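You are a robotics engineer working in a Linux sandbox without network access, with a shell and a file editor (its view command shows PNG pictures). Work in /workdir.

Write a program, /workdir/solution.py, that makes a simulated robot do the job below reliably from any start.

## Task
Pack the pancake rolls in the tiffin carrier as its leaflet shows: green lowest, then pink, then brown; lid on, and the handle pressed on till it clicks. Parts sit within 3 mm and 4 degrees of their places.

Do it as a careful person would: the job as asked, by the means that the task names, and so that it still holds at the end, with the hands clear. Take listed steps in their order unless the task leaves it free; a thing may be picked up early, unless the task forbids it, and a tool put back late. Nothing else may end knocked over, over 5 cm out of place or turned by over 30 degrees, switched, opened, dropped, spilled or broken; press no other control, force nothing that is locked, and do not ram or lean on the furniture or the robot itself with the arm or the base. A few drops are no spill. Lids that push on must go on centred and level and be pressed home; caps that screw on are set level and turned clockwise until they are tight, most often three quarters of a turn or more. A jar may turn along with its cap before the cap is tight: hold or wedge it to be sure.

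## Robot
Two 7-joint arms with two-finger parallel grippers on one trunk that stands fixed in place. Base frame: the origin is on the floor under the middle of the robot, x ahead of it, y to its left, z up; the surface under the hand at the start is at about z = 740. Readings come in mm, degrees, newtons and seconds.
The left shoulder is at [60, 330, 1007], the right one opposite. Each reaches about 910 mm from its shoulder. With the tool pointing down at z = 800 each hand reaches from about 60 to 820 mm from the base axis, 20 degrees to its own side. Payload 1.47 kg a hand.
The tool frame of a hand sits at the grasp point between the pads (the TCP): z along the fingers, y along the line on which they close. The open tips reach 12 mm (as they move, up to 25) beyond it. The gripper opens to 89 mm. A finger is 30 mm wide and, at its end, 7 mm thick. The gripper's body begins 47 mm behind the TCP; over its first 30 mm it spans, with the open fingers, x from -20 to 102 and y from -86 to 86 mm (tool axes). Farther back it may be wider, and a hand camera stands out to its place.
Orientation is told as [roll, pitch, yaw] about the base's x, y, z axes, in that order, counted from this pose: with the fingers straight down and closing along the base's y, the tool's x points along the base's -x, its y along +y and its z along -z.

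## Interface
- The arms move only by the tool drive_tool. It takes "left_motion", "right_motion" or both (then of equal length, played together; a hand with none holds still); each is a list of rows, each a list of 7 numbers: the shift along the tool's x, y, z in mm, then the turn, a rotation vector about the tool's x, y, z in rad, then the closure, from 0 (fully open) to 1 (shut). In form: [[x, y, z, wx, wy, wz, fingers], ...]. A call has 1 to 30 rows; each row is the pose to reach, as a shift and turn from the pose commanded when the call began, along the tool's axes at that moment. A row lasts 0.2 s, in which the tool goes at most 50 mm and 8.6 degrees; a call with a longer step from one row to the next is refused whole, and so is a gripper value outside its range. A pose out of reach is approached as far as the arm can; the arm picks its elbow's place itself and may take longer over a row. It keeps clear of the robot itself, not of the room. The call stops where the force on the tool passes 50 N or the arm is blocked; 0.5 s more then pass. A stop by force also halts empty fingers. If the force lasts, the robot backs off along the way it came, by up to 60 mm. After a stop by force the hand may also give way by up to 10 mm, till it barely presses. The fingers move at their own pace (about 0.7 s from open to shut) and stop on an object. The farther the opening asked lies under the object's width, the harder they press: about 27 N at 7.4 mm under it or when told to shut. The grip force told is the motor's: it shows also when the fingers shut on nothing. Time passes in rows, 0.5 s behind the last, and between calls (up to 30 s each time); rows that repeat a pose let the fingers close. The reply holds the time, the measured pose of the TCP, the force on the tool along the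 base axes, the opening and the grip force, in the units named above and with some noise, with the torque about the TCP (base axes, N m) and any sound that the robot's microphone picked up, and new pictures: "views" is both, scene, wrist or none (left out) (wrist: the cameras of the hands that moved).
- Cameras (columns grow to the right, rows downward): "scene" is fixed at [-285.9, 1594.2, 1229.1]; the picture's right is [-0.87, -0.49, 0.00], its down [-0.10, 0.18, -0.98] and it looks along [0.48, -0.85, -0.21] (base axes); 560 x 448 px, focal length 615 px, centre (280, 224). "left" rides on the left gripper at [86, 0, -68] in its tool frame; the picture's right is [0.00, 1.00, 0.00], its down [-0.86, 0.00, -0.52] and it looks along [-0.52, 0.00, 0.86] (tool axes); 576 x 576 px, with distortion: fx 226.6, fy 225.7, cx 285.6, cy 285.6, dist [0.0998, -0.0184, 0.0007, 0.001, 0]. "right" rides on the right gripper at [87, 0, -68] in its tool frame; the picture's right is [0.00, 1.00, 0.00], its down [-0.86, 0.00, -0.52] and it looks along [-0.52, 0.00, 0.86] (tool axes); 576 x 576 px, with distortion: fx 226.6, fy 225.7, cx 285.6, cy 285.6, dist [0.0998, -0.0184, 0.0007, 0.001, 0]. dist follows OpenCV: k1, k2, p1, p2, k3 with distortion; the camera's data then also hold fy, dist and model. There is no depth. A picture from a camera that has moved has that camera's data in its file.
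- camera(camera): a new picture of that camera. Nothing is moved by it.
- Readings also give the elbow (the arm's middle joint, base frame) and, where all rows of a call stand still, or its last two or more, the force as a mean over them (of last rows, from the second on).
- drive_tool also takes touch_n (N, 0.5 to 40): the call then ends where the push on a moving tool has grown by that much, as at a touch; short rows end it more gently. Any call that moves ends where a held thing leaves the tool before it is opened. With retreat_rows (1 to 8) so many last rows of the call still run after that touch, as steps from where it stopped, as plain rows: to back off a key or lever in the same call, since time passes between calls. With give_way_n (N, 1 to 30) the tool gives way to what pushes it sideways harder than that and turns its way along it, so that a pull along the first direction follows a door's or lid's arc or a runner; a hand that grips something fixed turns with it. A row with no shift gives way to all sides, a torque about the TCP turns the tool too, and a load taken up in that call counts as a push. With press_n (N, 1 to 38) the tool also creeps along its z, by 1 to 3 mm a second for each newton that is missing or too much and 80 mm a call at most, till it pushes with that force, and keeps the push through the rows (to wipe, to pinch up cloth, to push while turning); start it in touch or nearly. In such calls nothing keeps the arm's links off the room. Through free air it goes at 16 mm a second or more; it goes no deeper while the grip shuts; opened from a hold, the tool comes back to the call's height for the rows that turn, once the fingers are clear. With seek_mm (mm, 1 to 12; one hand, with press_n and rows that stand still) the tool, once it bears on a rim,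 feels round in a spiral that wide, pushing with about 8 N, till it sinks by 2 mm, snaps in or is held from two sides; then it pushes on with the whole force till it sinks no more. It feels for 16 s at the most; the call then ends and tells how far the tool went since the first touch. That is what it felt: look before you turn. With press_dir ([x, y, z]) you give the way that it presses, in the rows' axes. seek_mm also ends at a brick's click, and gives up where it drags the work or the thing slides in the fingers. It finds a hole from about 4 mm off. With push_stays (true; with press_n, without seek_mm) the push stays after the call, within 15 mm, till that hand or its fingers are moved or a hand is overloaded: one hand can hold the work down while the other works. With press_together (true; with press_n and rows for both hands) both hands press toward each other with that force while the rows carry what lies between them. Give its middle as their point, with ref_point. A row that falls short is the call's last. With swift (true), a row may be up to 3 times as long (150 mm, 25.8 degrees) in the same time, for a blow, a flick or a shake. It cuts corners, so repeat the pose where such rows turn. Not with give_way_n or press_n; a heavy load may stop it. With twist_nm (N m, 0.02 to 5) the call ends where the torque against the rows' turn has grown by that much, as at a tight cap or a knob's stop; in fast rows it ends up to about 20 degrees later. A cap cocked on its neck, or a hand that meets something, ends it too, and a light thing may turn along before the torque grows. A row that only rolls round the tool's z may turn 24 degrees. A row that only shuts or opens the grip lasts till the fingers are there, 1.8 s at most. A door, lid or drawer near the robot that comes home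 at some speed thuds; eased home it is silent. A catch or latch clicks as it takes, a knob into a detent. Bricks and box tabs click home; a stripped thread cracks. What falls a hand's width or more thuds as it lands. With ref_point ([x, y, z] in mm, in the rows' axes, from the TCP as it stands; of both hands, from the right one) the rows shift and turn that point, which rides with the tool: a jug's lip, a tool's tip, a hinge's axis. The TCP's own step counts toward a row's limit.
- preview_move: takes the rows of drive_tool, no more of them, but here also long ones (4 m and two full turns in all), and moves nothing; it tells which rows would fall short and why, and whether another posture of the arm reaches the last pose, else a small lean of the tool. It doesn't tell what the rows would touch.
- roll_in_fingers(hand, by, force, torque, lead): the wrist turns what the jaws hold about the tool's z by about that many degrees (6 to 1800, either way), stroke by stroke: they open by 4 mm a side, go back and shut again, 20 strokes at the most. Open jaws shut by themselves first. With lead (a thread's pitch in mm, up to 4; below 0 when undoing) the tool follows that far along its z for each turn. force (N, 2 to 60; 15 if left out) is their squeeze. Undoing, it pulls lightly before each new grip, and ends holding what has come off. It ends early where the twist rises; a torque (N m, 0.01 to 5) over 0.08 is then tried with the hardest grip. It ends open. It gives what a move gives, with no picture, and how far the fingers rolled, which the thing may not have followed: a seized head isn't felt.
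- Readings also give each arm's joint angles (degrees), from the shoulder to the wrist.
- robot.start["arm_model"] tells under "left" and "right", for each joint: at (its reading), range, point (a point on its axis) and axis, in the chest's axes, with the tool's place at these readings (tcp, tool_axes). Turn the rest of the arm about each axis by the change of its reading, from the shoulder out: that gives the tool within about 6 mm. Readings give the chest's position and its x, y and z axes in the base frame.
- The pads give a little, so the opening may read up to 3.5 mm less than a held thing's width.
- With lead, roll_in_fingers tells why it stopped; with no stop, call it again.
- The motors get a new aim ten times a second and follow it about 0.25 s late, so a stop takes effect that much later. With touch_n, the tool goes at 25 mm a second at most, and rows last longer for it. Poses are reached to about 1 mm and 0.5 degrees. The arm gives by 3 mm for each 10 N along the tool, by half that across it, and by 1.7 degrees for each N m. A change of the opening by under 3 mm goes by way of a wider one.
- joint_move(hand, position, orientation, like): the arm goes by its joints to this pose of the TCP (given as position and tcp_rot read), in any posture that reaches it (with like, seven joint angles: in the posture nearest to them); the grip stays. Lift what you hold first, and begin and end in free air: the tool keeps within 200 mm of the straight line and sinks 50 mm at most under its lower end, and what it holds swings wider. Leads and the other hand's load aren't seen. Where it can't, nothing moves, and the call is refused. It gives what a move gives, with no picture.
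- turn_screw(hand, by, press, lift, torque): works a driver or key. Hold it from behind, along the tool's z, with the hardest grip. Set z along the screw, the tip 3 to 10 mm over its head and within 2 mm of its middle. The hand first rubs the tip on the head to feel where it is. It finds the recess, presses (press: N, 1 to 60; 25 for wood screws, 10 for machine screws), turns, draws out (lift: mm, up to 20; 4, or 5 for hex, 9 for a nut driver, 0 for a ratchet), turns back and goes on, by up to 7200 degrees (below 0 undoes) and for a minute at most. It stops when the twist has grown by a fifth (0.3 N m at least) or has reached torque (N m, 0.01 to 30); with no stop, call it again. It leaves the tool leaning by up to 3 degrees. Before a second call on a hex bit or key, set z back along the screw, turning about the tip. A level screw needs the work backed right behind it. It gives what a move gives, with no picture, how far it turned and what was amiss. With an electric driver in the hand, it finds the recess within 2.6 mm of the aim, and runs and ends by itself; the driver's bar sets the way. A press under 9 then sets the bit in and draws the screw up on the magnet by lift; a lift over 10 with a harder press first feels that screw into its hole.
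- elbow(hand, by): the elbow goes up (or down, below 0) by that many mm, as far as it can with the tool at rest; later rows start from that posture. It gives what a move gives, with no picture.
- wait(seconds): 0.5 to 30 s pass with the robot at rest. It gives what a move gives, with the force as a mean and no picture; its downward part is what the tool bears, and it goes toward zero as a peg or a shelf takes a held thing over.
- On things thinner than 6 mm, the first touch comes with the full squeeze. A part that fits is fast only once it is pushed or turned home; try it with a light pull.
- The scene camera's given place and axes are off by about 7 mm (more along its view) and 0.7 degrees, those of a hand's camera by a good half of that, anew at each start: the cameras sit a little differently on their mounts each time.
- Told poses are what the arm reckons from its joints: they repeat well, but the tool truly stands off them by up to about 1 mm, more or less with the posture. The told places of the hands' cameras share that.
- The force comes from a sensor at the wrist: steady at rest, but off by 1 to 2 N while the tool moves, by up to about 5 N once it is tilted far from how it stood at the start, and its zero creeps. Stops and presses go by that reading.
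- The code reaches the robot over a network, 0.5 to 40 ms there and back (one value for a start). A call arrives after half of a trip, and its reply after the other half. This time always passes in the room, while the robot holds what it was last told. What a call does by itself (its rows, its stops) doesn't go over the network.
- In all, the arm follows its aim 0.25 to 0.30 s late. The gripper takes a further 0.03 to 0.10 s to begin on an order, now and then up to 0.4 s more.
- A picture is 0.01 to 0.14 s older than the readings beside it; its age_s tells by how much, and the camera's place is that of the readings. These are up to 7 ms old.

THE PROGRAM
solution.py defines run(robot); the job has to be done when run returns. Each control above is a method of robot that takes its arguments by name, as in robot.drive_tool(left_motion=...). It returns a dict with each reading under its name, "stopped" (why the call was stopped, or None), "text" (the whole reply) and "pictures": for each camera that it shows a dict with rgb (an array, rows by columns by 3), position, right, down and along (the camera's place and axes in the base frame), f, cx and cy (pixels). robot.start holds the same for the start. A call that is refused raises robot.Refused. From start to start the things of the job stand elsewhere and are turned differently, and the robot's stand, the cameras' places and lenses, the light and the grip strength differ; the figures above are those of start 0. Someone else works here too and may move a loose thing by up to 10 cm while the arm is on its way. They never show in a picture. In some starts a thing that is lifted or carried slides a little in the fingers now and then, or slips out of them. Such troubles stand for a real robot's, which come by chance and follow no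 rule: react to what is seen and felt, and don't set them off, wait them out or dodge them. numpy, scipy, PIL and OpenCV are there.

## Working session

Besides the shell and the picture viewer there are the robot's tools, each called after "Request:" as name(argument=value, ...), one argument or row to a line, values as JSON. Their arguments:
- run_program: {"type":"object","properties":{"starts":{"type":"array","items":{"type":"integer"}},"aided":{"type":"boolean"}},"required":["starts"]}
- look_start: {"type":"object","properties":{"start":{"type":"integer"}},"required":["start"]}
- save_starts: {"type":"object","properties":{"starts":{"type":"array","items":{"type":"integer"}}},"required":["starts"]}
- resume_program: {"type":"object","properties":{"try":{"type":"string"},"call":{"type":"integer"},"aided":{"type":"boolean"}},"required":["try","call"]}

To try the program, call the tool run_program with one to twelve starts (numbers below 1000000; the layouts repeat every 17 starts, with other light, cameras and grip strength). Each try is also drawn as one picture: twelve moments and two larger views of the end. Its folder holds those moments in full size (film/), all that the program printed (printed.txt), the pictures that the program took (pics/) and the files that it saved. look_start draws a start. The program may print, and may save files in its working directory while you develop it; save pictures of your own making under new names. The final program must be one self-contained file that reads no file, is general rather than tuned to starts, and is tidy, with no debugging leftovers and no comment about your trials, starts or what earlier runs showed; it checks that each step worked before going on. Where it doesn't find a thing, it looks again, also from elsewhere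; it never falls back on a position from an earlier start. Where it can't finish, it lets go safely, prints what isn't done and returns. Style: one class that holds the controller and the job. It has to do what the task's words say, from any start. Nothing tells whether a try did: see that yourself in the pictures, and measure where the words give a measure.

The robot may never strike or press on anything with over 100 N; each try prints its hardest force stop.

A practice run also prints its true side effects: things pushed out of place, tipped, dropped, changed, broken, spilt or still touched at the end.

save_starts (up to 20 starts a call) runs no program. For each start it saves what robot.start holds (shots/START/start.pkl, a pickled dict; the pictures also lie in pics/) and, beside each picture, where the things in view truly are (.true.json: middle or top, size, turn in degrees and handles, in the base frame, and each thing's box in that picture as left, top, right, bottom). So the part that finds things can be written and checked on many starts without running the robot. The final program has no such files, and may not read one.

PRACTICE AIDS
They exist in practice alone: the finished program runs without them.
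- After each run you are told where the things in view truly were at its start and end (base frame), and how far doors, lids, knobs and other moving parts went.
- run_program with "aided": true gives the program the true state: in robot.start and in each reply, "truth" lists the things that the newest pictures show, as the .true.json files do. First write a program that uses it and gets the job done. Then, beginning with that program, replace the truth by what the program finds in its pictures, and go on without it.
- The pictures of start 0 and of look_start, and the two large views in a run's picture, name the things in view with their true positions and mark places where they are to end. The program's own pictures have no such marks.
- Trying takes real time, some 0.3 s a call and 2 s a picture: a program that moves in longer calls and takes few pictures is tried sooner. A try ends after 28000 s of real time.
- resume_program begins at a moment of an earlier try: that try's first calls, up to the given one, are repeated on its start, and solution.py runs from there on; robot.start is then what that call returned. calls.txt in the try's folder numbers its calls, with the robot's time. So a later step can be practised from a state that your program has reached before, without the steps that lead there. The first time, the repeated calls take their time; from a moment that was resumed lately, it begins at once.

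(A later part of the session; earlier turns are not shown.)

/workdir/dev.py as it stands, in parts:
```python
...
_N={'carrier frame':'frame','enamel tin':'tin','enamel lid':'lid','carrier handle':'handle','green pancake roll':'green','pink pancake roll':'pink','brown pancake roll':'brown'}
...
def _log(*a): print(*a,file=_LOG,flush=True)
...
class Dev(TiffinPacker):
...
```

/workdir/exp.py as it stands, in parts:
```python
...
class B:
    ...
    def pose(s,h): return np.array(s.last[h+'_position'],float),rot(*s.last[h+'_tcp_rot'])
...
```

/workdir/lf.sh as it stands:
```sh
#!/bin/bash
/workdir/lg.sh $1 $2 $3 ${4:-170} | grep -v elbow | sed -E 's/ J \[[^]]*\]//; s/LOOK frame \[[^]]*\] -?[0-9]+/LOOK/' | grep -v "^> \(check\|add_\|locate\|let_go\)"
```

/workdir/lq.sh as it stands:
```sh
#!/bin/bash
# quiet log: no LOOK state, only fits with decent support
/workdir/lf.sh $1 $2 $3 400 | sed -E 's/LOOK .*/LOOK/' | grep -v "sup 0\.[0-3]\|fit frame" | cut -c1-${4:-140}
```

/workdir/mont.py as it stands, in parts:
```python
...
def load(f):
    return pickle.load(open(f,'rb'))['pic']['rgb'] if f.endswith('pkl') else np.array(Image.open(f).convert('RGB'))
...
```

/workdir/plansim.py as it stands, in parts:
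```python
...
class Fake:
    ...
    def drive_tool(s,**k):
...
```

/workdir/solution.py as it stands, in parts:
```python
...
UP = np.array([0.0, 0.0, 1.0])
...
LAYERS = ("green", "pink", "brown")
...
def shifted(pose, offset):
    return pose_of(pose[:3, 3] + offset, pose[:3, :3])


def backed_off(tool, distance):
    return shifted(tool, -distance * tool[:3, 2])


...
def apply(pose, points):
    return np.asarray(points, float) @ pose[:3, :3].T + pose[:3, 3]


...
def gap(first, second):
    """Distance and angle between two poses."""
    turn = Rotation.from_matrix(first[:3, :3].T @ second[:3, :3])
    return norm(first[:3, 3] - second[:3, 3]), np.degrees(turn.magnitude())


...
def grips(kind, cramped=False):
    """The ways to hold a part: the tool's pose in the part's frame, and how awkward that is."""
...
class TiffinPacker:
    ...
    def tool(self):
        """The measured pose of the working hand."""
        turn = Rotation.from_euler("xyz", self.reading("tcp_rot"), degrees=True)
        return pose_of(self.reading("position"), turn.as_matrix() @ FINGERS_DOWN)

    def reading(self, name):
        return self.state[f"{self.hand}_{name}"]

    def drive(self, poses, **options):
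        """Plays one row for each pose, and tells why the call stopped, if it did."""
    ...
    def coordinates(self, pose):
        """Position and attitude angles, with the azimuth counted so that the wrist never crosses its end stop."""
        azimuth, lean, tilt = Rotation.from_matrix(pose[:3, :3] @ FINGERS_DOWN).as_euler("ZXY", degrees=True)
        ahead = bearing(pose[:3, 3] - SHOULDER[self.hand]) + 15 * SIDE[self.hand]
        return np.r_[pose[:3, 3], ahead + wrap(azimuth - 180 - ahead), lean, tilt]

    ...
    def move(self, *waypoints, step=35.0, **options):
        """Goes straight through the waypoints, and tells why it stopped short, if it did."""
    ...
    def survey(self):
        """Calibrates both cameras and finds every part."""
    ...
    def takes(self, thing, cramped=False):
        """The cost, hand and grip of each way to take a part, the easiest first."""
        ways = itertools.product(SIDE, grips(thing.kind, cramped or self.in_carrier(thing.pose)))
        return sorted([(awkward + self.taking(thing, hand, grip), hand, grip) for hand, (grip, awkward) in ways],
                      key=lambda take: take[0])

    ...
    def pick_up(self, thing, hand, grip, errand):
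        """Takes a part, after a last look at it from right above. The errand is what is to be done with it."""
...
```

```bash
cd /workdir && python3 - <<'E'
import pickle,numpy as np
from types import SimpleNamespace
import glob
for d in sorted(glob.glob('runs/049*')+glob.glob('runs/050*')+glob.glob('runs/047_start6[78]')):
    try: R=pickle.load(open(d+'/rec.pkl','rb'))
    except Exception as e: continue
    seen={}
    for r in R:
        for t in r['truth']:
            if 'roll' in t['name'] and (t['tilt']>12 or tuple(t['size'])!=(75,27,24)):
                seen.setdefault((t['name'][:2],int(t['centre'][0]/20),int(t['centre'][1]/20),int(t['centre'][2]),t['tilt'],tuple(t['size']) if tuple(t['size'])!=(75,27,24) else 0),r['view'].n)
    print(d,' '.join('%s%d,%d z%d t%d %s#%d;'%(*k[:5],k[5] or '',v) for k,v in seen.items()))
print(t)
E
./lq.sh 050_start69 585 600; ./lq.sh 050_start69 745 757
```

```text
runs/047_start67 
runs/047_start68 br21,-2 z952 t15 #553; br17,2 z964 t25 #592;
runs/049_start60 
runs/049_start67 
runs/049_start68 
runs/049_start73 
runs/050_start67 pi27,-8 z758 t39 #401; pi28,-5 z757 t80 #435; pi30,-10 z758 t39 #465; pi29,-13 z758 t39 #500; pi29,-13 z808 t37 #519; pi39,-1 z951 t36 #523; pi38,2 z855 t36 #526; pi39,2 z808 t39 #531; pi28,-4 z757 t100 #584; pi28,-4 z806 t99 #627; pi32,1 z962 t92 #629; pi37,2 z861 t99 #633; pi37,2 z807 t100 #638;
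runs/050_start68 pi22,-5 z759 t14 #462; pi21,-1 z962 t25 #671; br34,-21 z796 t13 #916; br20,-1 z961 t20 #1030;
runs/050_start69 gr27,-12 z758 t39 #157; gr28,-9 z758 t39 #195; gr28,-9 z807 t38 #212; gr28,8 z953 t38 #216; gr32,7 z810 t38 #220; gr32,7 z763 t39 #226; pi32,-7 z796 t14 #705; pi25,6 z752 t180 #1101; pi23,4 z752 t180 #1135;
runs/050_start78 gr32,0 z753 t92 #174; gr34,0 z753 t94 #197; gr35,-1 z753 t100 #217; gr34,-1 z753 t100 #231; gr36,-1 z753 t100 #244; gr37,-1 z753 t100 #265;
{'name': 'white parts tray', 'centre': [668.0, -220.0, 746.0], 'size': [320.0, 310.0, 12.0], 'yaw': -90.0, 'tilt': 0, 'foot_top_z': [740.0, 752.0]}
 #585 LOOK
 fit tin [585] sup 0.81 [650.8 112.5 790] -95.3 moved 0.2 0.1 err [-0.1 0.5 0.5] yaw -0.3 tilt 0.1/0
 drift [0.2 0.7 50.4]
> pick_up pink right [631.2 -55.1 777.5 67.7 -15 25]
 #586 t1046 r 6 [635 -83.8 964.6] [-16.4 24.3 -119.1] F [0.2 0.1 0.2] w 36.0 0.1 
 #587 t1052 r 7 {3} [634 -84.4 829.2] [-16.5 24.2 -119] F [-0.3 0 0.1] w 36.0 0.0 
 #588 LOOK
 fit pink [588] sup 0.85 [627.7 -50.7 756.2] -112.4 moved 0.9 0.2 err [-0.3 0.3 0.2] yaw -0.4 tilt 0.0/0
 #589 t1056 r 14 {3} [631.8 -55.4 777.8] [-16.5 24.1 -119.5] F [0.2 -0.4 0.2] w 36.0 0.0 
 #590 t1058 r 10 [631.8 -55.5 777.8] [-16.5 24.1 -119.5] F [0.1 -0.4 0.2] w 26.2 0.8 
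 #591 t1059 r 1 [631.8 -55.5 777.8] [-16.5 24.1 -119.5] F [0.3 -0.4 0] w 26.2 0.8 
 #592 t1060 r 1 [631.8 -55.5 777.8] [-16.5 24.1 -119.5] F [0.2 -0.2 -0.1] w 26.2 0.6 
 #593 t1061 r 1 [631.8 -55.5 777.8] [-16.5 24.1 -119.5] F [0.1 -0.1 0.1] w 26.2 0.0 
 #594 t1062 r 6 [631.9 -56.1 827.5] [-16.5 24.1 -119.5] F [0 -0.2 -0.3] w 25.9 0.0 
> lay_roll -1 
 #595 LOOK
 #596 t1063 r 1 [631.8 -55.9 827.1] [-16.5 24.1 -119.5] F [0.2 -0.1 0] w 25.9 0.0 
 #597 t1064 r 1 [631.8 -55.9 827.2] [-16.5 24.1 -119.5] F [-0.1 -0.2 0.1] w 25.9 0.1 
 #598 t1065 r 1 [631.8 -55.9 827.2] [-16.5 24.1 -119.5] F [0.2 -0.3 0.1] w 25.9 0.1 
> search pink 
 #599 t1067 r 8 [606.2 -103.1 987.5] [0.1 20.1 -112.3] F [0 0 -0.4] w 25.9 0.2 
 #600 LOOK
 fit pink [600] sup 0.77 [623.8 -49.8 756] -111.4 moved 1.3 1.4 err [-1.2 1.2 0] yaw 0.6 tilt 0.0/0
 #745 t1325 r 15 [745.6 -318.7 965] [-15.8 18.3 -176.3] F [0 0 0.3] w 36.0 0.0 
 #746 t1331 r 7 {3} [745.4 -319.3 831.9] [-15.8 18.3 -176.3] F [0 0.2 0.2] w 36.0 0.0 
 #747 LOOK
 fit pink [747] sup 0.93 [764.9 -296.9 756.5] -171.6 moved 1.3 0.3 err [-0.1 0.1 0.5] yaw -0.6 tilt 0.0/0
 #748 t1335 r 13 {3} [762.9 -303.7 777.2] [-15.8 18.3 -176.8] F [0.1 0.3 0.8] w 36.0 0.0 ['TOUCH13']
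 #749 t1338 r 10 [762.8 -303.8 777.1] [-15.8 18.3 -176.8] F [-0.2 0.5 0.2] w 26.2 0.5 
 #750 t1338 r 1 [762.8 -303.8 777.1] [-15.8 18.3 -176.8] F [-0.1 0.5 0.3] w 26.2 1.0 
 #751 t1339 r 1 [762.8 -303.8 777.1] [-15.8 18.3 -176.8] F [-0.1 0.4 0.2] w 26.2 0.1 
 #752 t1340 r 1 [762.8 -303.8 777.1] [-15.8 18.3 -176.8] F [-0.1 0.5 0.4] w 26.2 1.2 
 #753 t1342 r 6 [763.3 -302.7 827.1] [-15.8 18.3 -176.8] F [-0.3 0.1 0.4] w 25.9 0.0 
> lay_roll -1 
 #754 LOOK
 #755 t1342 r 1 [763.3 -302.7 827] [-15.8 18.3 -176.8] F [-0.2 0.2 0.2] w 25.9 0.1 
 #756 t1343 r 1 [763.4 -302.7 827.1] [-15.8 18.3 -176.8] F [-0.3 0 0.2] w 25.9 0.1 
 #757 t1344 r 1 [763.3 -302.7 827] [-15.8 18.3 -176.8] F [-0.2 0.2 0] w 25.9 0.0 
> search pink 
```

```bash
cd /workdir && cat > x7.py <<'E'

def _rows(p,openings):
    p.state=p.robot.drive_tool(**{p.hand+'_motion':[[0,0,0,0,0,0,1-o/89] for i,o in enumerate(openings)]}); p.opening[p.hand]=openings[-1]
    return p.state['stopped']
def _pack(p):
    p.survey()
    rolls=sorted([t for t in p.things if t.kind in LAYERS and t.pose is not None],key=lambda t:t.pose[1,3])
    k=int(abs(p.robot.start['left_position'][0]*10))
    names=['W1','O1','W2','O2','W1']
    rd=lambda: '%.1f/%.1f'%(p.reading('grip_width'),p.reading('grip_force'))
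    def tr(th):
        p.robot.camera(camera=p.hand)
        c=[t for t in p.robot.truth if _N.get(t['name'])==th.kind]
        if not c: return 'none'
        t=min(c,key=lambda t:norm(t['centre']-p.tool[:3,3]))
        return 'T%s t%d'%(apply(inv(p.tool),t['centre']),t['tilt'])
    for i,roll in enumerate(rolls):
        if not names: break
        name=names[0]
        def close_on(th):
            names.pop(0); out=[]; tool=p.tool
            if name[0]=='O':
                for j in range(6):
                    s0=_rows(p,[26.5]*(3 if name=='O2' else 7))
                    st=_rows(p,[24.4]*8); out.append(('!' if s0 else '')+rd()+('!' if st else ''))
            else:
                for j in range(2):
                    s=''
                    if name=='W1' and j==0: s+='c!' if _rows(p,[27.2]*5) else 'c'; s+=rd()+' '
                    _rows(p,[31]*2)
                    p.move(backed_off(tool,20),step=10)
                    _rows(p,[24.4]*4); f0=np.array(p.reading('ft_force')); s+=rd()+'>'
                    st=p.move(tool,step=2.5,touch_n=5); s+=rd()+('!' if st else '')
                    p.drive([tool]*3); s+=' '+rd()+' F%.1f d%.1f;'%(norm(p.reading('ft_force')-f0),gap(p.tool,tool)[0])
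                    out.append(s)
                    p.move(shifted(tool,50*UP),step=12); out.append('L'+rd())
                    if j==1:
                        p.move(shifted(tool,150*UP),shifted(tool,[-60,0,150]),shifted(tool,150*UP),shifted(tool,50*UP),step=20); out.append(rd())
                    out.append(tr(th))
                    p.move(shifted(tool,UP),step=8,touch_n=3)
            _rows(p,[36]*2)
            _log('RES',name,p.coordinates(tool)[4:].round(),' '.join(out)); p.move(backed_off(p.tool,60)); raise RuntimeError('done')
        p.close_on=close_on
        lean=(15,15,0,15,18)[(i+k)%5]
        opts=[t for t in p.takes(roll) if abs(abs(np.degrees(np.arcsin(t[2][2,1])))-lean)<1.5 and t[0]<7]
        if not opts: continue
        c,h,g=min(opts,key=lambda t:t[0]+3*(t[1]!='right')+abs(abs(t[2][0,2])-0.42)*4)
        try: p.pick_up(roll,h,g,None)
        except RuntimeError: pass
Dev.pack=_pack
E
cat src/*.py dev.py x7.py > solution.py; python3 -c "
import solution as s,numpy as np
print(sorted({round(np.degrees(np.arcsin(g[2,1]))) for g,_ in s.grips('green')}), sorted({round(g[0,2],2) for g,_ in s.grips('green')}))"
```

```text
[-18, -15, -7, 0, 7, 15, 18] [np.float64(-0.6), np.float64(-0.52), np.float64(-0.42), np.float64(-0.37), np.float64(-0.33), np.float64(-0.17), np.float64(0.0), np.float64(0.17), np.float64(0.33), np.float64(0.37), np.float64(0.42), np.float64(0.52), np.float64(0.6)]
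```

Request:
run_program(
  starts=[50,55,60,67,68,69,70,73,75,78,79,84],
  aided=true,
)

```text
start 50: the program ran to its end; ended at 378 s after 219 calls; force stops 0; side effects: none; picture: runs/051_start50/film.png
truly, at the start (base frame, mm): carrier frame middle [744.0, 51.0, 830.0], turned 179.0 degrees; enamel tin middle [581.0, 270.0, 766.0], turned -129.0 degrees; green pancake roll middle [504.0, 90.0, 752.0], turned 104.0 degrees; green pancake roll middle [563.0, 5.0, 752.0], turned -23.0 degrees; green pancake roll middle [671.0, -155.0, 756.0], turned -174.0 degrees; enamel tin middle [564.0, 449.0, 766.0], turned -129.0 degrees; pink pancake roll middle [568.0, -163.0, 756.0], turned -2.0 degrees; pink pancake roll middle [570.0, -291.0, 756.0], turned 91.0 degrees; pink pancake roll middle [700.0, -244.0, 756.0], turned -159.0 degrees; enamel tin middle [755.0, 287.0, 766.0], turned -129.0 degrees; brown pancake roll middle [710.0, -321.0, 756.0], turned -59.0 degrees; brown pancake roll middle [467.0, -161.0, 752.0], turned 102.0 degrees; brown pancake roll middle [585.0, -441.0, 752.0], turned -148.0 degrees; enamel lid middle [737.0, 466.0, 762.0], turned -84.0 degrees; carrier handle middle [778.0, -220.0, 778.0], turned -90.0 degrees; white parts tray middle [668.0, -220.0, 746.0], turned -90.0 degrees
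truly, at the end (base frame, mm): carrier frame middle [744.0, 51.0, 830.0], turned 179.0 degrees; enamel tin middle [581.0, 270.0, 766.0], turned -129.0 degrees; green pancake roll middle [504.0, 90.0, 752.0], turned 104.0 degrees; green pancake roll middle [563.0, 5.0, 752.0], turned -23.0 degrees; green pancake roll middle [671.0, -155.0, 756.0], turned -174.0 degrees; enamel tin middle [564.0, 449.0, 766.0], turned -129.0 degrees; pink pancake roll middle [569.0, -163.0, 756.0], turned -2.0 degrees; pink pancake roll middle [570.0, -291.0, 756.0], turned 92.0 degrees; pink pancake roll middle [707.0, -241.0, 756.0], turned -160.0 degrees; enamel tin middle [755.0, 287.0, 766.0], turned -129.0 degrees; brown pancake roll middle [710.0, -321.0, 756.0], turned -59.0 degrees; brown pancake roll middle [463.0, -166.0, 753.0], turned 97.0 degrees; brown pancake roll middle [593.0, -434.0, 754.0], turned -148.0 degrees; enamel lid middle [737.0, 466.0, 762.0], turned -84.0 degrees; carrier handle middle [778.0, -220.0, 778.0], turned -90.0 degrees; white parts tray middle [668.0, -220.0, 746.0], turned -90.0 degrees

start 55: the program ran to its end; ended at 363 s after 210 calls; force stops 0; side effects: none; picture: runs/051_start55/film.png
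truly, at the start (base frame, mm): carrier frame middle [655.0, 120.0, 830.0], turned -90.0 degrees; enamel tin middle [593.0, 331.0, 766.0], turned -135.0 degrees; green pancake roll middle [493.0, 91.0, 752.0], turned -89.0 degrees; green pancake roll middle [582.0, -213.0, 756.0], turned 63.0 degrees; green pancake roll middle [598.0, -91.0, 756.0], turned -40.0 degrees; enamel tin middle [593.0, 511.0, 766.0], turned -135.0 degrees; pink pancake roll middle [517.0, -404.0, 752.0], turned -176.0 degrees; pink pancake roll middle [568.0, -284.0, 756.0], turned 0.0 degrees; pink pancake roll middle [674.0, -234.0, 756.0], turned -42.0 degrees; enamel tin middle [767.0, 331.0, 766.0], turned -135.0 degrees; brown pancake roll middle [497.0, -102.0, 752.0], turned -94.0 degrees; brown pancake roll middle [769.0, 113.0, 752.0], turned 80.0 degrees; brown pancake roll middle [474.0, -246.0, 752.0], turned -13.0 degrees; enamel lid middle [767.0, 511.0, 762.0], turned -90.0 degrees; carrier handle middle [778.0, -170.0, 778.0], turned -90.0 degrees; white parts tray middle [668.0, -170.0, 746.0], turned -90.0 degrees
truly, at the end (base frame, mm): carrier frame middle [655.0, 120.0, 830.0], turned -90.0 degrees; enamel tin middle [593.0, 331.0, 766.0], turned -135.0 degrees; green pancake roll middle [493.0, 91.0, 752.0], turned -89.0 degrees; green pancake roll middle [583.0, -213.0, 756.0], turned 61.0 degrees; green pancake roll middle [599.0, -91.0, 756.0], turned -40.0 degrees; enamel tin middle [593.0, 511.0, 766.0], turned -135.0 degrees; pink pancake roll middle [430.0, -388.0, 752.0], turned 175.0 degrees; pink pancake roll middle [568.0, -284.0, 756.0], turned 0.0 degrees; pink pancake roll middle [677.0, -240.0, 757.0], turned -50.0 degrees; enamel tin middle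 [767.0, 331.0, 766.0], turned -135.0 degrees; brown pancake roll middle [499.0, -101.0, 752.0], turned -92.0 degrees; brown pancake roll middle [769.0, 113.0, 752.0], turned 80.0 degrees; brown pancake roll middle [474.0, -245.0, 752.0], turned -13.0 degrees; enamel lid middle [767.0, 511.0, 762.0], turned -90.0 degrees; carrier handle middle [779.0, -170.0, 778.0], turned -90.0 degrees; white parts tray middle [669.0, -170.0, 746.0], turned -90.0 degrees

start 60: the program ran to its end; ended at 387 s after 218 calls; force stops 0; side effects: none; picture: runs/051_start60/film.png
truly, at the start (base frame, mm): carrier frame middle [680.0, 54.0, 830.0], turned -19.0 degrees; enamel tin middle [543.0, 280.0, 766.0], turned -135.0 degrees; green pancake roll middle [505.0, -298.0, 756.0], turned -97.0 degrees; green pancake roll middle [382.0, -154.0, 752.0], turned 89.0 degrees; green pancake roll middle [645.0, -207.0, 756.0], turned 154.0 degrees; enamel tin middle [543.0, 460.0, 766.0], turned -135.0 degrees; pink pancake roll middle [518.0, -163.0, 756.0], turned -2.0 degrees; pink pancake roll middle [351.0, -252.0, 752.0], turned -120.0 degrees; pink pancake roll middle [579.0, -467.0, 752.0], turned 44.0 degrees; enamel tin middle [717.0, 280.0, 766.0], turned -135.0 degrees; brown pancake roll middle [423.0, -68.0, 752.0], turned -17.0 degrees; brown pancake roll middle [578.0, -320.0, 756.0], turned 111.0 degrees; brown pancake roll middle [697.0, -311.0, 756.0], turned -156.0 degrees; enamel lid middle [717.0, 460.0, 762.0], turned -90.0 degrees; carrier handle middle [730.0, -171.0, 778.0], turned -93.0 degrees; white parts tray middle [618.0, -220.0, 746.0], turned -90.0 degrees
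truly, at the end (base frame, mm): carrier frame middle [680.0, 54.0, 830.0], turned -19.0 degrees; enamel tin middle [543.0, 280.0, 766.0], turned -135.0 degrees; green pancake roll middle [503.0, -307.0, 756.0], turned -97.0 degrees; green pancake roll middle [382.0, -154.0, 752.0], turned 89.0 degrees; green pancake roll middle [645.0, -208.0, 756.0], turned 154.0 degrees; enamel tin middle [543.0, 460.0, 766.0], turned -135.0 degrees; pink pancake roll middle [508.0, -244.0, 756.0], turned -2.0 degrees; pink pancake roll middle [351.0, -252.0, 752.0], turned -120.0 degrees; pink pancake roll middle [573.0, -473.0, 752.0], turned 44.0 degrees; enamel tin middle [717.0, 280.0, 766.0], turned -135.0 degrees; brown pancake roll middle [423.0, -68.0, 752.0], turned -17.0 degrees; brown pancake roll middle [578.0, -320.0, 756.0], turned 111.0 degrees; brown pancake roll middle [697.0, -311.0, 756.0], turned -156.0 degrees; enamel lid middle [717.0, 460.0, 762.0], turned -90.0 degrees; carrier handle middle [730.0, -171.0, 778.0], turned -93.0 degrees; white parts tray middle [618.0, -220.0, 746.0], turned -90.0 degrees

start 67: the program ran to its end; ended at 377 s after 219 calls; force stops 0; side effects: none; picture: runs/051_start67/film.png
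truly, at the start (base frame, mm): carrier frame middle [744.0, 51.0, 830.0], turned 178.0 degrees; enamel tin middle [582.0, 270.0, 766.0], turned -129.0 degrees; green pancake roll middle [504.0, 90.0, 752.0], turned 104.0 degrees; green pancake roll middle [563.0, 5.0, 752.0], turned -23.0 degrees; green pancake roll middle [671.0, -155.0, 756.0], turned -174.0 degrees; enamel tin middle [564.0, 449.0, 766.0], turned -129.0 degrees; pink pancake roll middle [568.0, -163.0, 756.0], turned -2.0 degrees; pink pancake roll middle [570.0, -291.0, 756.0], turned 91.0 degrees; pink pancake roll middle [700.0, -244.0, 756.0], turned -159.0 degrees; enamel tin middle [755.0, 287.0, 766.0], turned -129.0 degrees; brown pancake roll middle [710.0, -321.0, 756.0], turned -59.0 degrees; brown pancake roll middle [467.0, -161.0, 752.0], turned 102.0 degrees; brown pancake roll middle [585.0, -441.0, 752.0], turned -148.0 degrees; enamel lid middle [737.0, 466.0, 762.0], turned -84.0 degrees; carrier handle middle [778.0, -220.0, 778.0], turned -90.0 degrees; white parts tray middle [668.0, -220.0, 746.0], turned -90.0 degrees
truly, at the end (base frame, mm): carrier frame middle [744.0, 51.0, 830.0], turned 178.0 degrees; enamel tin middle [582.0, 270.0, 766.0], turned -129.0 degrees; green pancake roll middle [504.0, 90.0, 752.0], turned 104.0 degrees; green pancake roll middle [563.0, 5.0, 752.0], turned -23.0 degrees; green pancake roll middle [672.0, -170.0, 757.0], turned -173.0 degrees; enamel tin middle [564.0, 449.0, 766.0], turned -129.0 degrees; pink pancake roll middle [568.0, -163.0, 756.0], turned -2.0 degrees; pink pancake roll middle [570.0, -291.0, 756.0], turned 92.0 degrees; pink pancake roll middle [706.0, -238.0, 757.0], turned -152.0 degrees; enamel tin middle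 [755.0, 287.0, 766.0], turned -129.0 degrees; brown pancake roll middle [715.0, -331.0, 756.0], turned -59.0 degrees; brown pancake roll middle [466.0, -160.0, 752.0], turned 103.0 degrees; brown pancake roll middle [498.0, -490.0, 752.0], turned -148.0 degrees; enamel lid middle [737.0, 466.0, 762.0], turned -84.0 degrees; carrier handle middle [778.0, -220.0, 778.0], turned -90.0 degrees; white parts tray middle [668.0, -220.0, 746.0], turned -90.0 degrees

start 68: the program ran to its end; ended at 386 s after 227 calls; force stops 0; side effects: none; picture: runs/051_start68/film.png
truly, at the start (base frame, mm): carrier frame middle [485.0, 60.0, 830.0], turned -86.0 degrees; enamel tin middle [543.0, 280.0, 766.0], turned -135.0 degrees; green pancake roll middle [745.0, 44.0, 752.0], turned 74.0 degrees; green pancake roll middle [579.0, -120.0, 756.0], turned 148.0 degrees; green pancake roll middle [325.0, -117.0, 752.0], turned 90.0 degrees; enamel tin middle [543.0, 460.0, 766.0], turned -135.0 degrees; pink pancake roll middle [518.0, -206.0, 756.0], turned -161.0 degrees; pink pancake roll middle [424.0, -350.0, 752.0], turned -21.0 degrees; pink pancake roll middle [651.0, -218.0, 756.0], turned -77.0 degrees; enamel tin middle [717.0, 280.0, 766.0], turned -135.0 degrees; brown pancake roll middle [687.0, -423.0, 752.0], turned 39.0 degrees; brown pancake roll middle [619.0, 88.0, 752.0], turned -96.0 degrees; brown pancake roll middle [587.0, -305.0, 756.0], turned -20.0 degrees; enamel lid middle [717.0, 460.0, 762.0], turned -90.0 degrees; carrier handle middle [728.0, -220.0, 778.0], turned -90.0 degrees; red parts tray middle [630.0, 370.0, 746.0], turned -90.0 degrees
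truly, at the end (base frame, mm): carrier frame middle [485.0, 60.0, 830.0], turned -86.0 degrees; enamel tin middle [543.0, 280.0, 766.0], turned -135.0 degrees; green pancake roll middle [745.0, 44.0, 752.0], turned 74.0 degrees; green pancake roll middle [579.0, -120.0, 756.0], turned 148.0 degrees; green pancake roll middle [324.0, -130.0, 752.0], turned 91.0 degrees; enamel tin middle [543.0, 460.0, 766.0], turned -135.0 degrees; pink pancake roll middle [519.0, -205.0, 756.0], turned -162.0 degrees; pink pancake roll middle [424.0, -350.0, 752.0], turned -22.0 degrees; pink pancake roll middle [652.0, -229.0, 756.0], turned -79.0 degrees; enamel tin middle [717.0, 280.0, 766.0], turned -135.0 degrees; brown pancake roll middle [696.0, -415.0, 753.0], turned 38.0 degrees; brown pancake roll middle [619.0, 88.0, 752.0], turned -96.0 degrees; brown pancake roll middle [587.0, -305.0, 756.0], turned -20.0 degrees; enamel lid middle [717.0, 460.0, 762.0], turned -90.0 degrees; carrier handle middle [728.0, -220.0, 778.0], turned -90.0 degrees; white parts tray middle [618.0, -220.0, 746.0], turned -90.0 degrees

start 69: the program ran to its end; ended at 346 s after 196 calls; force stops 0; side effects: none; picture: runs/051_start69/film.png
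truly, at the start (base frame, mm): carrier frame middle [652.0, 112.0, 830.0], turned -96.0 degrees; enamel tin middle [593.0, 330.0, 766.0], turned -135.0 degrees; green pancake roll middle [494.0, 121.0, 752.0], turned -23.0 degrees; green pancake roll middle [559.0, -262.0, 756.0], turned -27.0 degrees; green pancake roll middle [776.0, 116.0, 752.0], turned 63.0 degrees; enamel tin middle [593.0, 510.0, 766.0], turned -135.0 degrees; pink pancake roll middle [628.0, -51.0, 756.0], turned 68.0 degrees; pink pancake roll middle [648.0, -153.0, 756.0], turned -108.0 degrees; pink pancake roll middle [765.0, -297.0, 756.0], turned 9.0 degrees; enamel tin middle [767.0, 330.0, 766.0], turned -135.0 degrees; brown pancake roll middle [411.0, -94.0, 752.0], turned 49.0 degrees; brown pancake roll middle [476.0, 35.0, 752.0], turned 137.0 degrees; brown pancake roll middle [404.0, -313.0, 752.0], turned 0.0 degrees; enamel lid middle [767.0, 510.0, 762.0], turned -90.0 degrees; carrier handle middle [719.0, -108.0, 778.0], turned -79.0 degrees; white parts tray middle [668.0, -170.0, 746.0], turned -90.0 degrees
truly, at the end (base frame, mm): carrier frame middle [652.0, 112.0, 830.0], turned -96.0 degrees; enamel tin middle [593.0, 330.0, 766.0], turned -135.0 degrees; green pancake roll middle [494.0, 121.0, 752.0], turned -23.0 degrees; green pancake roll middle [555.0, -266.0, 757.0], turned -38.0 degrees; green pancake roll middle [776.0, 116.0, 752.0], turned 63.0 degrees; enamel tin middle [593.0, 510.0, 766.0], turned -135.0 degrees; pink pancake roll middle [628.0, -51.0, 756.0], turned 68.0 degrees; pink pancake roll middle [648.0, -153.0, 756.0], turned -108.0 degrees; pink pancake roll middle [766.0, -296.0, 756.0], turned 9.0 degrees; enamel tin middle [767.0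, 330.0, 766.0], turned -135.0 degrees; brown pancake roll middle [416.0, -86.0, 752.0], turned 49.0 degrees; brown pancake roll middle [476.0, 35.0, 752.0], turned 137.0 degrees; brown pancake roll middle [399.0, -312.0, 752.0], turned 0.0 degrees; enamel lid middle [767.0, 510.0, 762.0], turned -90.0 degrees; carrier handle middle [719.0, -108.0, 778.0], turned -79.0 degrees; white parts tray middle [668.0, -170.0, 746.0], turned -90.0 degrees

start 70: the program ran to its end; ended at 386 s after 222 calls; force stops 0; side effects: none; picture: runs/051_start70/film.png
truly, at the start (base frame, mm): carrier frame middle [587.0, 65.0, 830.0], turned 87.0 degrees; enamel tin middle [543.0, 280.0, 766.0], turned -135.0 degrees; green pancake roll middle [729.0, 53.0, 752.0], turned -135.0 degrees; green pancake roll middle [444.0, -393.0, 752.0], turned 90.0 degrees; green pancake roll middle [624.0, -235.0, 756.0], turned -86.0 degrees; enamel tin middle [543.0, 460.0, 766.0], turned -135.0 degrees; pink pancake roll middle [542.0, -181.0, 756.0], turned 126.0 degrees; pink pancake roll middle [396.0, -8.0, 752.0], turned 15.0 degrees; pink pancake roll middle [600.0, -458.0, 752.0], turned -84.0 degrees; enamel tin middle [717.0, 280.0, 766.0], turned -135.0 degrees; brown pancake roll middle [375.0, -230.0, 752.0], turned -177.0 degrees; brown pancake roll middle [444.0, 76.0, 752.0], turned 18.0 degrees; brown pancake roll middle [557.0, -273.0, 756.0], turned 52.0 degrees; enamel lid middle [717.0, 460.0, 762.0], turned -90.0 degrees; carrier handle middle [728.0, -220.0, 778.0], turned -90.0 degrees; white parts tray middle [618.0, -220.0, 746.0], turned -90.0 degrees
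truly, at the end (base frame, mm): carrier frame middle [587.0, 65.0, 830.0], turned 87.0 degrees; enamel tin middle [543.0, 280.0, 766.0], turned -135.0 degrees; green pancake roll middle [729.0, 53.0, 752.0], turned -135.0 degrees; green pancake roll middle [620.0, -229.0, 757.0], turned -80.0 degrees; enamel tin middle [543.0, 460.0, 766.0], turned -135.0 degrees; pink pancake roll middle [542.0, -181.0, 756.0], turned 126.0 degrees; pink pancake roll middle [404.0, -6.0, 752.0], turned 15.0 degrees; pink pancake roll middle [603.0, -469.0, 753.0], turned -83.0 degrees; enamel tin middle [717.0, 280.0, 766.0], turned -135.0 degrees; brown pancake roll middle [321.0, -209.0, 752.0], turned -177.0 degrees; brown pancake roll middle [444.0, 76.0, 752.0], turned 18.0 degrees; brown pancake roll middle [557.0, -273.0, 756.0], turned 52.0 degrees; enamel lid middle [717.0, 460.0, 762.0], turned -90.0 degrees; carrier handle middle [728.0, -220.0, 778.0], turned -90.0 degrees; white parts tray middle [618.0, -220.0, 746.0], turned -90.0 degrees; red parts tray middle [630.0, 370.0, 746.0], turned -90.0 degrees

start 73: the program ran to its end; ended at 353 s after 198 calls; force stops 0; side effects: none; picture: runs/051_start73/film.png
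truly, at the start (base frame, mm): carrier frame middle [638.0, 110.0, 830.0], turned -87.0 degrees; enamel tin middle [593.0, 330.0, 766.0], turned -135.0 degrees; green pancake roll middle [568.0, -56.0, 756.0], turned -3.0 degrees; green pancake roll middle [478.0, -198.0, 752.0], turned -38.0 degrees; green pancake roll middle [635.0, -356.0, 752.0], turned -5.0 degrees; enamel tin middle [593.0, 510.0, 766.0], turned -135.0 degrees; pink pancake roll middle [434.0, -5.0, 752.0], turned 86.0 degrees; pink pancake roll middle [568.0, -249.0, 756.0], turned -94.0 degrees; pink pancake roll middle [675.0, -198.0, 756.0], turned 2.0 degrees; enamel tin middle [767.0, 330.0, 766.0], turned -135.0 degrees; brown pancake roll middle [587.0, -126.0, 756.0], turned -99.0 degrees; brown pancake roll middle [784.0, 41.0, 752.0], turned -3.0 degrees; brown pancake roll middle [675.0, -255.0, 756.0], turned 3.0 degrees; enamel lid middle [767.0, 510.0, 762.0], turned -90.0 degrees; carrier handle middle [721.0, -97.0, 778.0], turned -145.0 degrees; white parts tray middle [668.0, -170.0, 746.0], turned -90.0 degrees
truly, at the end (base frame, mm): carrier frame middle [638.0, 110.0, 830.0], turned -87.0 degrees; enamel tin middle [593.0, 330.0, 766.0], turned -135.0 degrees; green pancake roll middle [568.0, -56.0, 756.0], turned -3.0 degrees; green pancake roll middle [479.0, -197.0, 752.0], turned -38.0 degrees; green pancake roll middle [635.0, -356.0, 752.0], turned -5.0 degrees; enamel tin middle [593.0, 510.0, 766.0], turned -135.0 degrees; pink pancake roll middle [434.0, -5.0, 752.0], turned 86.0 degrees; pink pancake roll middle [570.0, -249.0, 756.0], turned -93.0 degrees; pink pancake roll middle [676.0, -198.0, 756.0], turned 1.0 degrees; enamel tin middle [767.0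, 330.0, 766.0], turned -135.0 degrees; brown pancake roll middle [587.0, -118.0, 757.0], turned -96.0 degrees; brown pancake roll middle [784.0, 41.0, 752.0], turned -3.0 degrees; brown pancake roll middle [690.0, -253.0, 757.0], turned 3.0 degrees; enamel lid middle [767.0, 510.0, 762.0], turned -90.0 degrees; carrier handle middle [721.0, -97.0, 778.0], turned -145.0 degrees; white parts tray middle [668.0, -170.0, 746.0], turned -90.0 degrees

start 75: the program ran to its end; ended at 366 s after 203 calls; force stops 0; side effects: none; picture: runs/051_start75/film.png
truly, at the start (base frame, mm): carrier frame middle [656.0, 108.0, 830.0], turned -89.0 degrees; enamel tin middle [593.0, 330.0, 766.0], turned -135.0 degrees; green pancake roll middle [509.0, 108.0, 752.0], turned -101.0 degrees; green pancake roll middle [578.0, -394.0, 752.0], turned -95.0 degrees; green pancake roll middle [624.0, -128.0, 756.0], turned -122.0 degrees; enamel tin middle [593.0, 510.0, 766.0], turned -135.0 degrees; pink pancake roll middle [801.0, -226.0, 756.0], turned 96.0 degrees; pink pancake roll middle [365.0, -110.0, 752.0], turned 125.0 degrees; pink pancake roll middle [675.0, -198.0, 756.0], turned 2.0 degrees; enamel tin middle [767.0, 330.0, 766.0], turned -135.0 degrees; brown pancake roll middle [421.0, -8.0, 752.0], turned -70.0 degrees; brown pancake roll middle [607.0, -35.0, 756.0], turned -12.0 degrees; brown pancake roll middle [728.0, -288.0, 756.0], turned 152.0 degrees; enamel lid middle [767.0, 510.0, 762.0], turned -90.0 degrees; carrier handle middle [785.0, -77.0, 776.0], turned -76.0 degrees; white parts tray middle [668.0, -170.0, 746.0], turned -90.0 degrees
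truly, at the end (base frame, mm): carrier frame middle [656.0, 108.0, 830.0], turned -89.0 degrees; enamel tin middle [593.0, 330.0, 766.0], turned -135.0 degrees; green pancake roll middle [509.0, 108.0, 752.0], turned -101.0 degrees; green pancake roll middle [576.0, -405.0, 753.0], turned -94.0 degrees; green pancake roll middle [621.0, -126.0, 757.0], turned -113.0 degrees; enamel tin middle [593.0, 510.0, 766.0], turned -135.0 degrees; pink pancake roll middle [801.0, -226.0, 756.0], turned 96.0 degrees; pink pancake roll middle [365.0, -110.0, 752.0], turned 125.0 degrees; pink pancake roll middle [676.0, -196.0, 756.0], turned 1.0 degrees; enamel tin middle [767.0, 330.0, 766.0], turned -135.0 degrees; brown pancake roll middle [421.0, -8.0, 752.0], turned -70.0 degrees; brown pancake roll middle [617.0, -35.0, 756.0], turned -13.0 degrees; brown pancake roll middle [728.0, -288.0, 756.0], turned 152.0 degrees; enamel lid middle [767.0, 510.0, 762.0], turned -90.0 degrees; carrier handle middle [785.0, -77.0, 776.0], turned -76.0 degrees; white parts tray middle [668.0, -170.0, 746.0], turned -90.0 degrees

start 78: the program ran to its end; ended at 341 s after 199 calls; force stops 0; side effects: none; picture: runs/051_start78/film.png
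truly, at the start (base frame, mm): carrier frame middle [723.0, 63.0, 830.0], turned 94.0 degrees; enamel tin middle [593.0, 280.0, 766.0], turned -135.0 degrees; green pancake roll middle [568.0, -106.0, 756.0], turned -3.0 degrees; green pancake roll middle [562.0, -292.0, 756.0], turned 132.0 degrees; green pancake roll middle [675.0, -191.0, 756.0], turned 1.0 degrees; enamel tin middle [593.0, 460.0, 766.0], turned -135.0 degrees; pink pancake roll middle [495.0, 68.0, 752.0], turned -85.0 degrees; pink pancake roll middle [457.0, -214.0, 752.0], turned 84.0 degrees; pink pancake roll middle [676.0, -287.0, 756.0], turned -139.0 degrees; enamel tin middle [767.0, 280.0, 766.0], turned -135.0 degrees; brown pancake roll middle [568.0, -220.0, 756.0], turned -1.0 degrees; brown pancake roll middle [765.0, -153.0, 756.0], turned 50.0 degrees; brown pancake roll middle [585.0, -357.0, 756.0], turned 3.0 degrees; enamel lid middle [767.0, 460.0, 762.0], turned -90.0 degrees; carrier handle middle [763.0, -336.0, 776.0], turned -103.0 degrees; white parts tray middle [668.0, -220.0, 746.0], turned -90.0 degrees
truly, at the end (base frame, mm): carrier frame middle [723.0, 63.0, 830.0], turned 94.0 degrees; enamel tin middle [593.0, 280.0, 766.0], turned -135.0 degrees; green pancake roll middle [568.0, -106.0, 756.0], turned -3.0 degrees; green pancake roll middle [563.0, -292.0, 756.0], turned 132.0 degrees; green pancake roll middle [675.0, -191.0, 756.0], turned 1.0 degrees; enamel tin middle [593.0, 460.0, 766.0], turned -135.0 degrees; pink pancake roll middle [495.0, 68.0, 752.0], turned -85.0 degrees; pink pancake roll middle [456.0, -223.0, 752.0], turned 84.0 degrees; pink pancake roll middle [681.0, -281.0, 756.0], turned -140.0 degrees; enamel tin middle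 [767.0, 280.0, 766.0], turned -135.0 degrees; brown pancake roll middle [569.0, -219.0, 756.0], turned -2.0 degrees; brown pancake roll middle [765.0, -153.0, 756.0], turned 50.0 degrees; brown pancake roll middle [586.0, -356.0, 756.0], turned 3.0 degrees; enamel lid middle [767.0, 460.0, 762.0], turned -90.0 degrees; carrier handle middle [763.0, -336.0, 776.0], turned -103.0 degrees; white parts tray middle [668.0, -220.0, 746.0], turned -90.0 degrees

start 79: the program ran to its end; ended at 364 s after 217 calls; force stops 0; side effects: none; picture: runs/051_start79/film.png
truly, at the start (base frame, mm): carrier frame middle [608.0, 70.0, 830.0], turned -90.0 degrees; enamel tin middle [543.0, 280.0, 766.0], turned -135.0 degrees; green pancake roll middle [497.0, -138.0, 756.0], turned 51.0 degrees; green pancake roll middle [710.0, -319.0, 756.0], turned -74.0 degrees; green pancake roll middle [641.0, -182.0, 756.0], turned 147.0 degrees; enamel tin middle [543.0, 460.0, 766.0], turned -135.0 degrees; pink pancake roll middle [401.0, 26.0, 752.0], turned -163.0 degrees; pink pancake roll middle [554.0, -312.0, 756.0], turned 35.0 degrees; pink pancake roll middle [625.0, -248.0, 756.0], turned 2.0 degrees; enamel tin middle [717.0, 280.0, 766.0], turned -135.0 degrees; brown pancake roll middle [385.0, -231.0, 752.0], turned 116.0 degrees; brown pancake roll middle [739.0, 119.0, 752.0], turned -22.0 degrees; brown pancake roll middle [584.0, -45.0, 752.0], turned 0.0 degrees; enamel lid middle [717.0, 460.0, 762.0], turned -90.0 degrees; carrier handle middle [745.0, -62.0, 776.0], turned -107.0 degrees; white parts tray middle [618.0, -220.0, 746.0], turned -90.0 degrees
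truly, at the end (base frame, mm): carrier frame middle [608.0, 70.0, 830.0], turned -90.0 degrees; enamel tin middle [543.0, 280.0, 766.0], turned -135.0 degrees; green pancake roll middle [503.0, -130.0, 756.0], turned 51.0 degrees; green pancake roll middle [714.0, -328.0, 756.0], turned -74.0 degrees; green pancake roll middle [642.0, -181.0, 756.0], turned 147.0 degrees; enamel tin middle [543.0, 460.0, 766.0], turned -135.0 degrees; pink pancake roll middle [401.0, 26.0, 752.0], turned -163.0 degrees; pink pancake roll middle [554.0, -312.0, 756.0], turned 35.0 degrees; pink pancake roll middle [626.0, -246.0, 756.0], turned 1.0 degrees; enamel tin middle [717.0, 280.0, 766.0], turned -135.0 degrees; brown pancake roll middle [390.0, -238.0, 752.0], turned 117.0 degrees; brown pancake roll middle [739.0, 119.0, 752.0], turned -22.0 degrees; brown pancake roll middle [584.0, -45.0, 752.0], turned 0.0 degrees; enamel lid middle [717.0, 460.0, 762.0], turned -90.0 degrees; carrier handle middle [745.0, -61.0, 776.0], turned -107.0 degrees; white parts tray middle [618.0, -220.0, 746.0], turned -90.0 degrees

start 84: the program ran to its end; ended at 379 s after 218 calls; force stops 0; side effects: none; picture: runs/051_start84/film.png
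truly, at the start (base frame, mm): carrier frame middle [744.0, 51.0, 830.0], turned 178.0 degrees; enamel tin middle [582.0, 270.0, 766.0], turned -129.0 degrees; green pancake roll middle [504.0, 90.0, 752.0], turned 104.0 degrees; green pancake roll middle [563.0, 5.0, 752.0], turned -23.0 degrees; green pancake roll middle [671.0, -155.0, 756.0], turned -174.0 degrees; enamel tin middle [564.0, 449.0, 766.0], turned -129.0 degrees; pink pancake roll middle [568.0, -163.0, 756.0], turned -2.0 degrees; pink pancake roll middle [570.0, -291.0, 756.0], turned 91.0 degrees; pink pancake roll middle [700.0, -244.0, 756.0], turned -159.0 degrees; enamel tin middle [755.0, 287.0, 766.0], turned -129.0 degrees; brown pancake roll middle [710.0, -321.0, 756.0], turned -59.0 degrees; brown pancake roll middle [467.0, -161.0, 752.0], turned 102.0 degrees; brown pancake roll middle [585.0, -441.0, 752.0], turned -148.0 degrees; enamel lid middle [737.0, 466.0, 762.0], turned -84.0 degrees; carrier handle middle [778.0, -220.0, 778.0], turned -90.0 degrees; white parts tray middle [668.0, -220.0, 746.0], turned -90.0 degrees
truly, at the end (base frame, mm): carrier frame middle [744.0, 51.0, 830.0], turned 178.0 degrees; enamel tin middle [582.0, 270.0, 766.0], turned -129.0 degrees; green pancake roll middle [504.0, 90.0, 752.0], turned 104.0 degrees; green pancake roll middle [563.0, 5.0, 752.0], turned -23.0 degrees; green pancake roll middle [677.0, -154.0, 756.0], turned -176.0 degrees; enamel tin middle [564.0, 449.0, 766.0], turned -129.0 degrees; pink pancake roll middle [568.0, -163.0, 756.0], turned -2.0 degrees; pink pancake roll middle [570.0, -291.0, 756.0], turned 91.0 degrees; pink pancake roll middle [710.0, -241.0, 758.0], turned -159.0 degrees; enamel tin middle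 [755.0, 287.0, 766.0], turned -129.0 degrees; brown pancake roll middle [637.0, -280.0, 756.0], turned -62.0 degrees; brown pancake roll middle [466.0, -162.0, 752.0], turned 103.0 degrees; brown pancake roll middle [595.0, -435.0, 753.0], turned -148.0 degrees; enamel lid middle [737.0, 466.0, 762.0], turned -84.0 degrees; carrier handle middle [778.0, -220.0, 778.0], turned -90.0 degrees; white parts tray middle [668.0, -220.0, 746.0], turned -90.0 degrees
```

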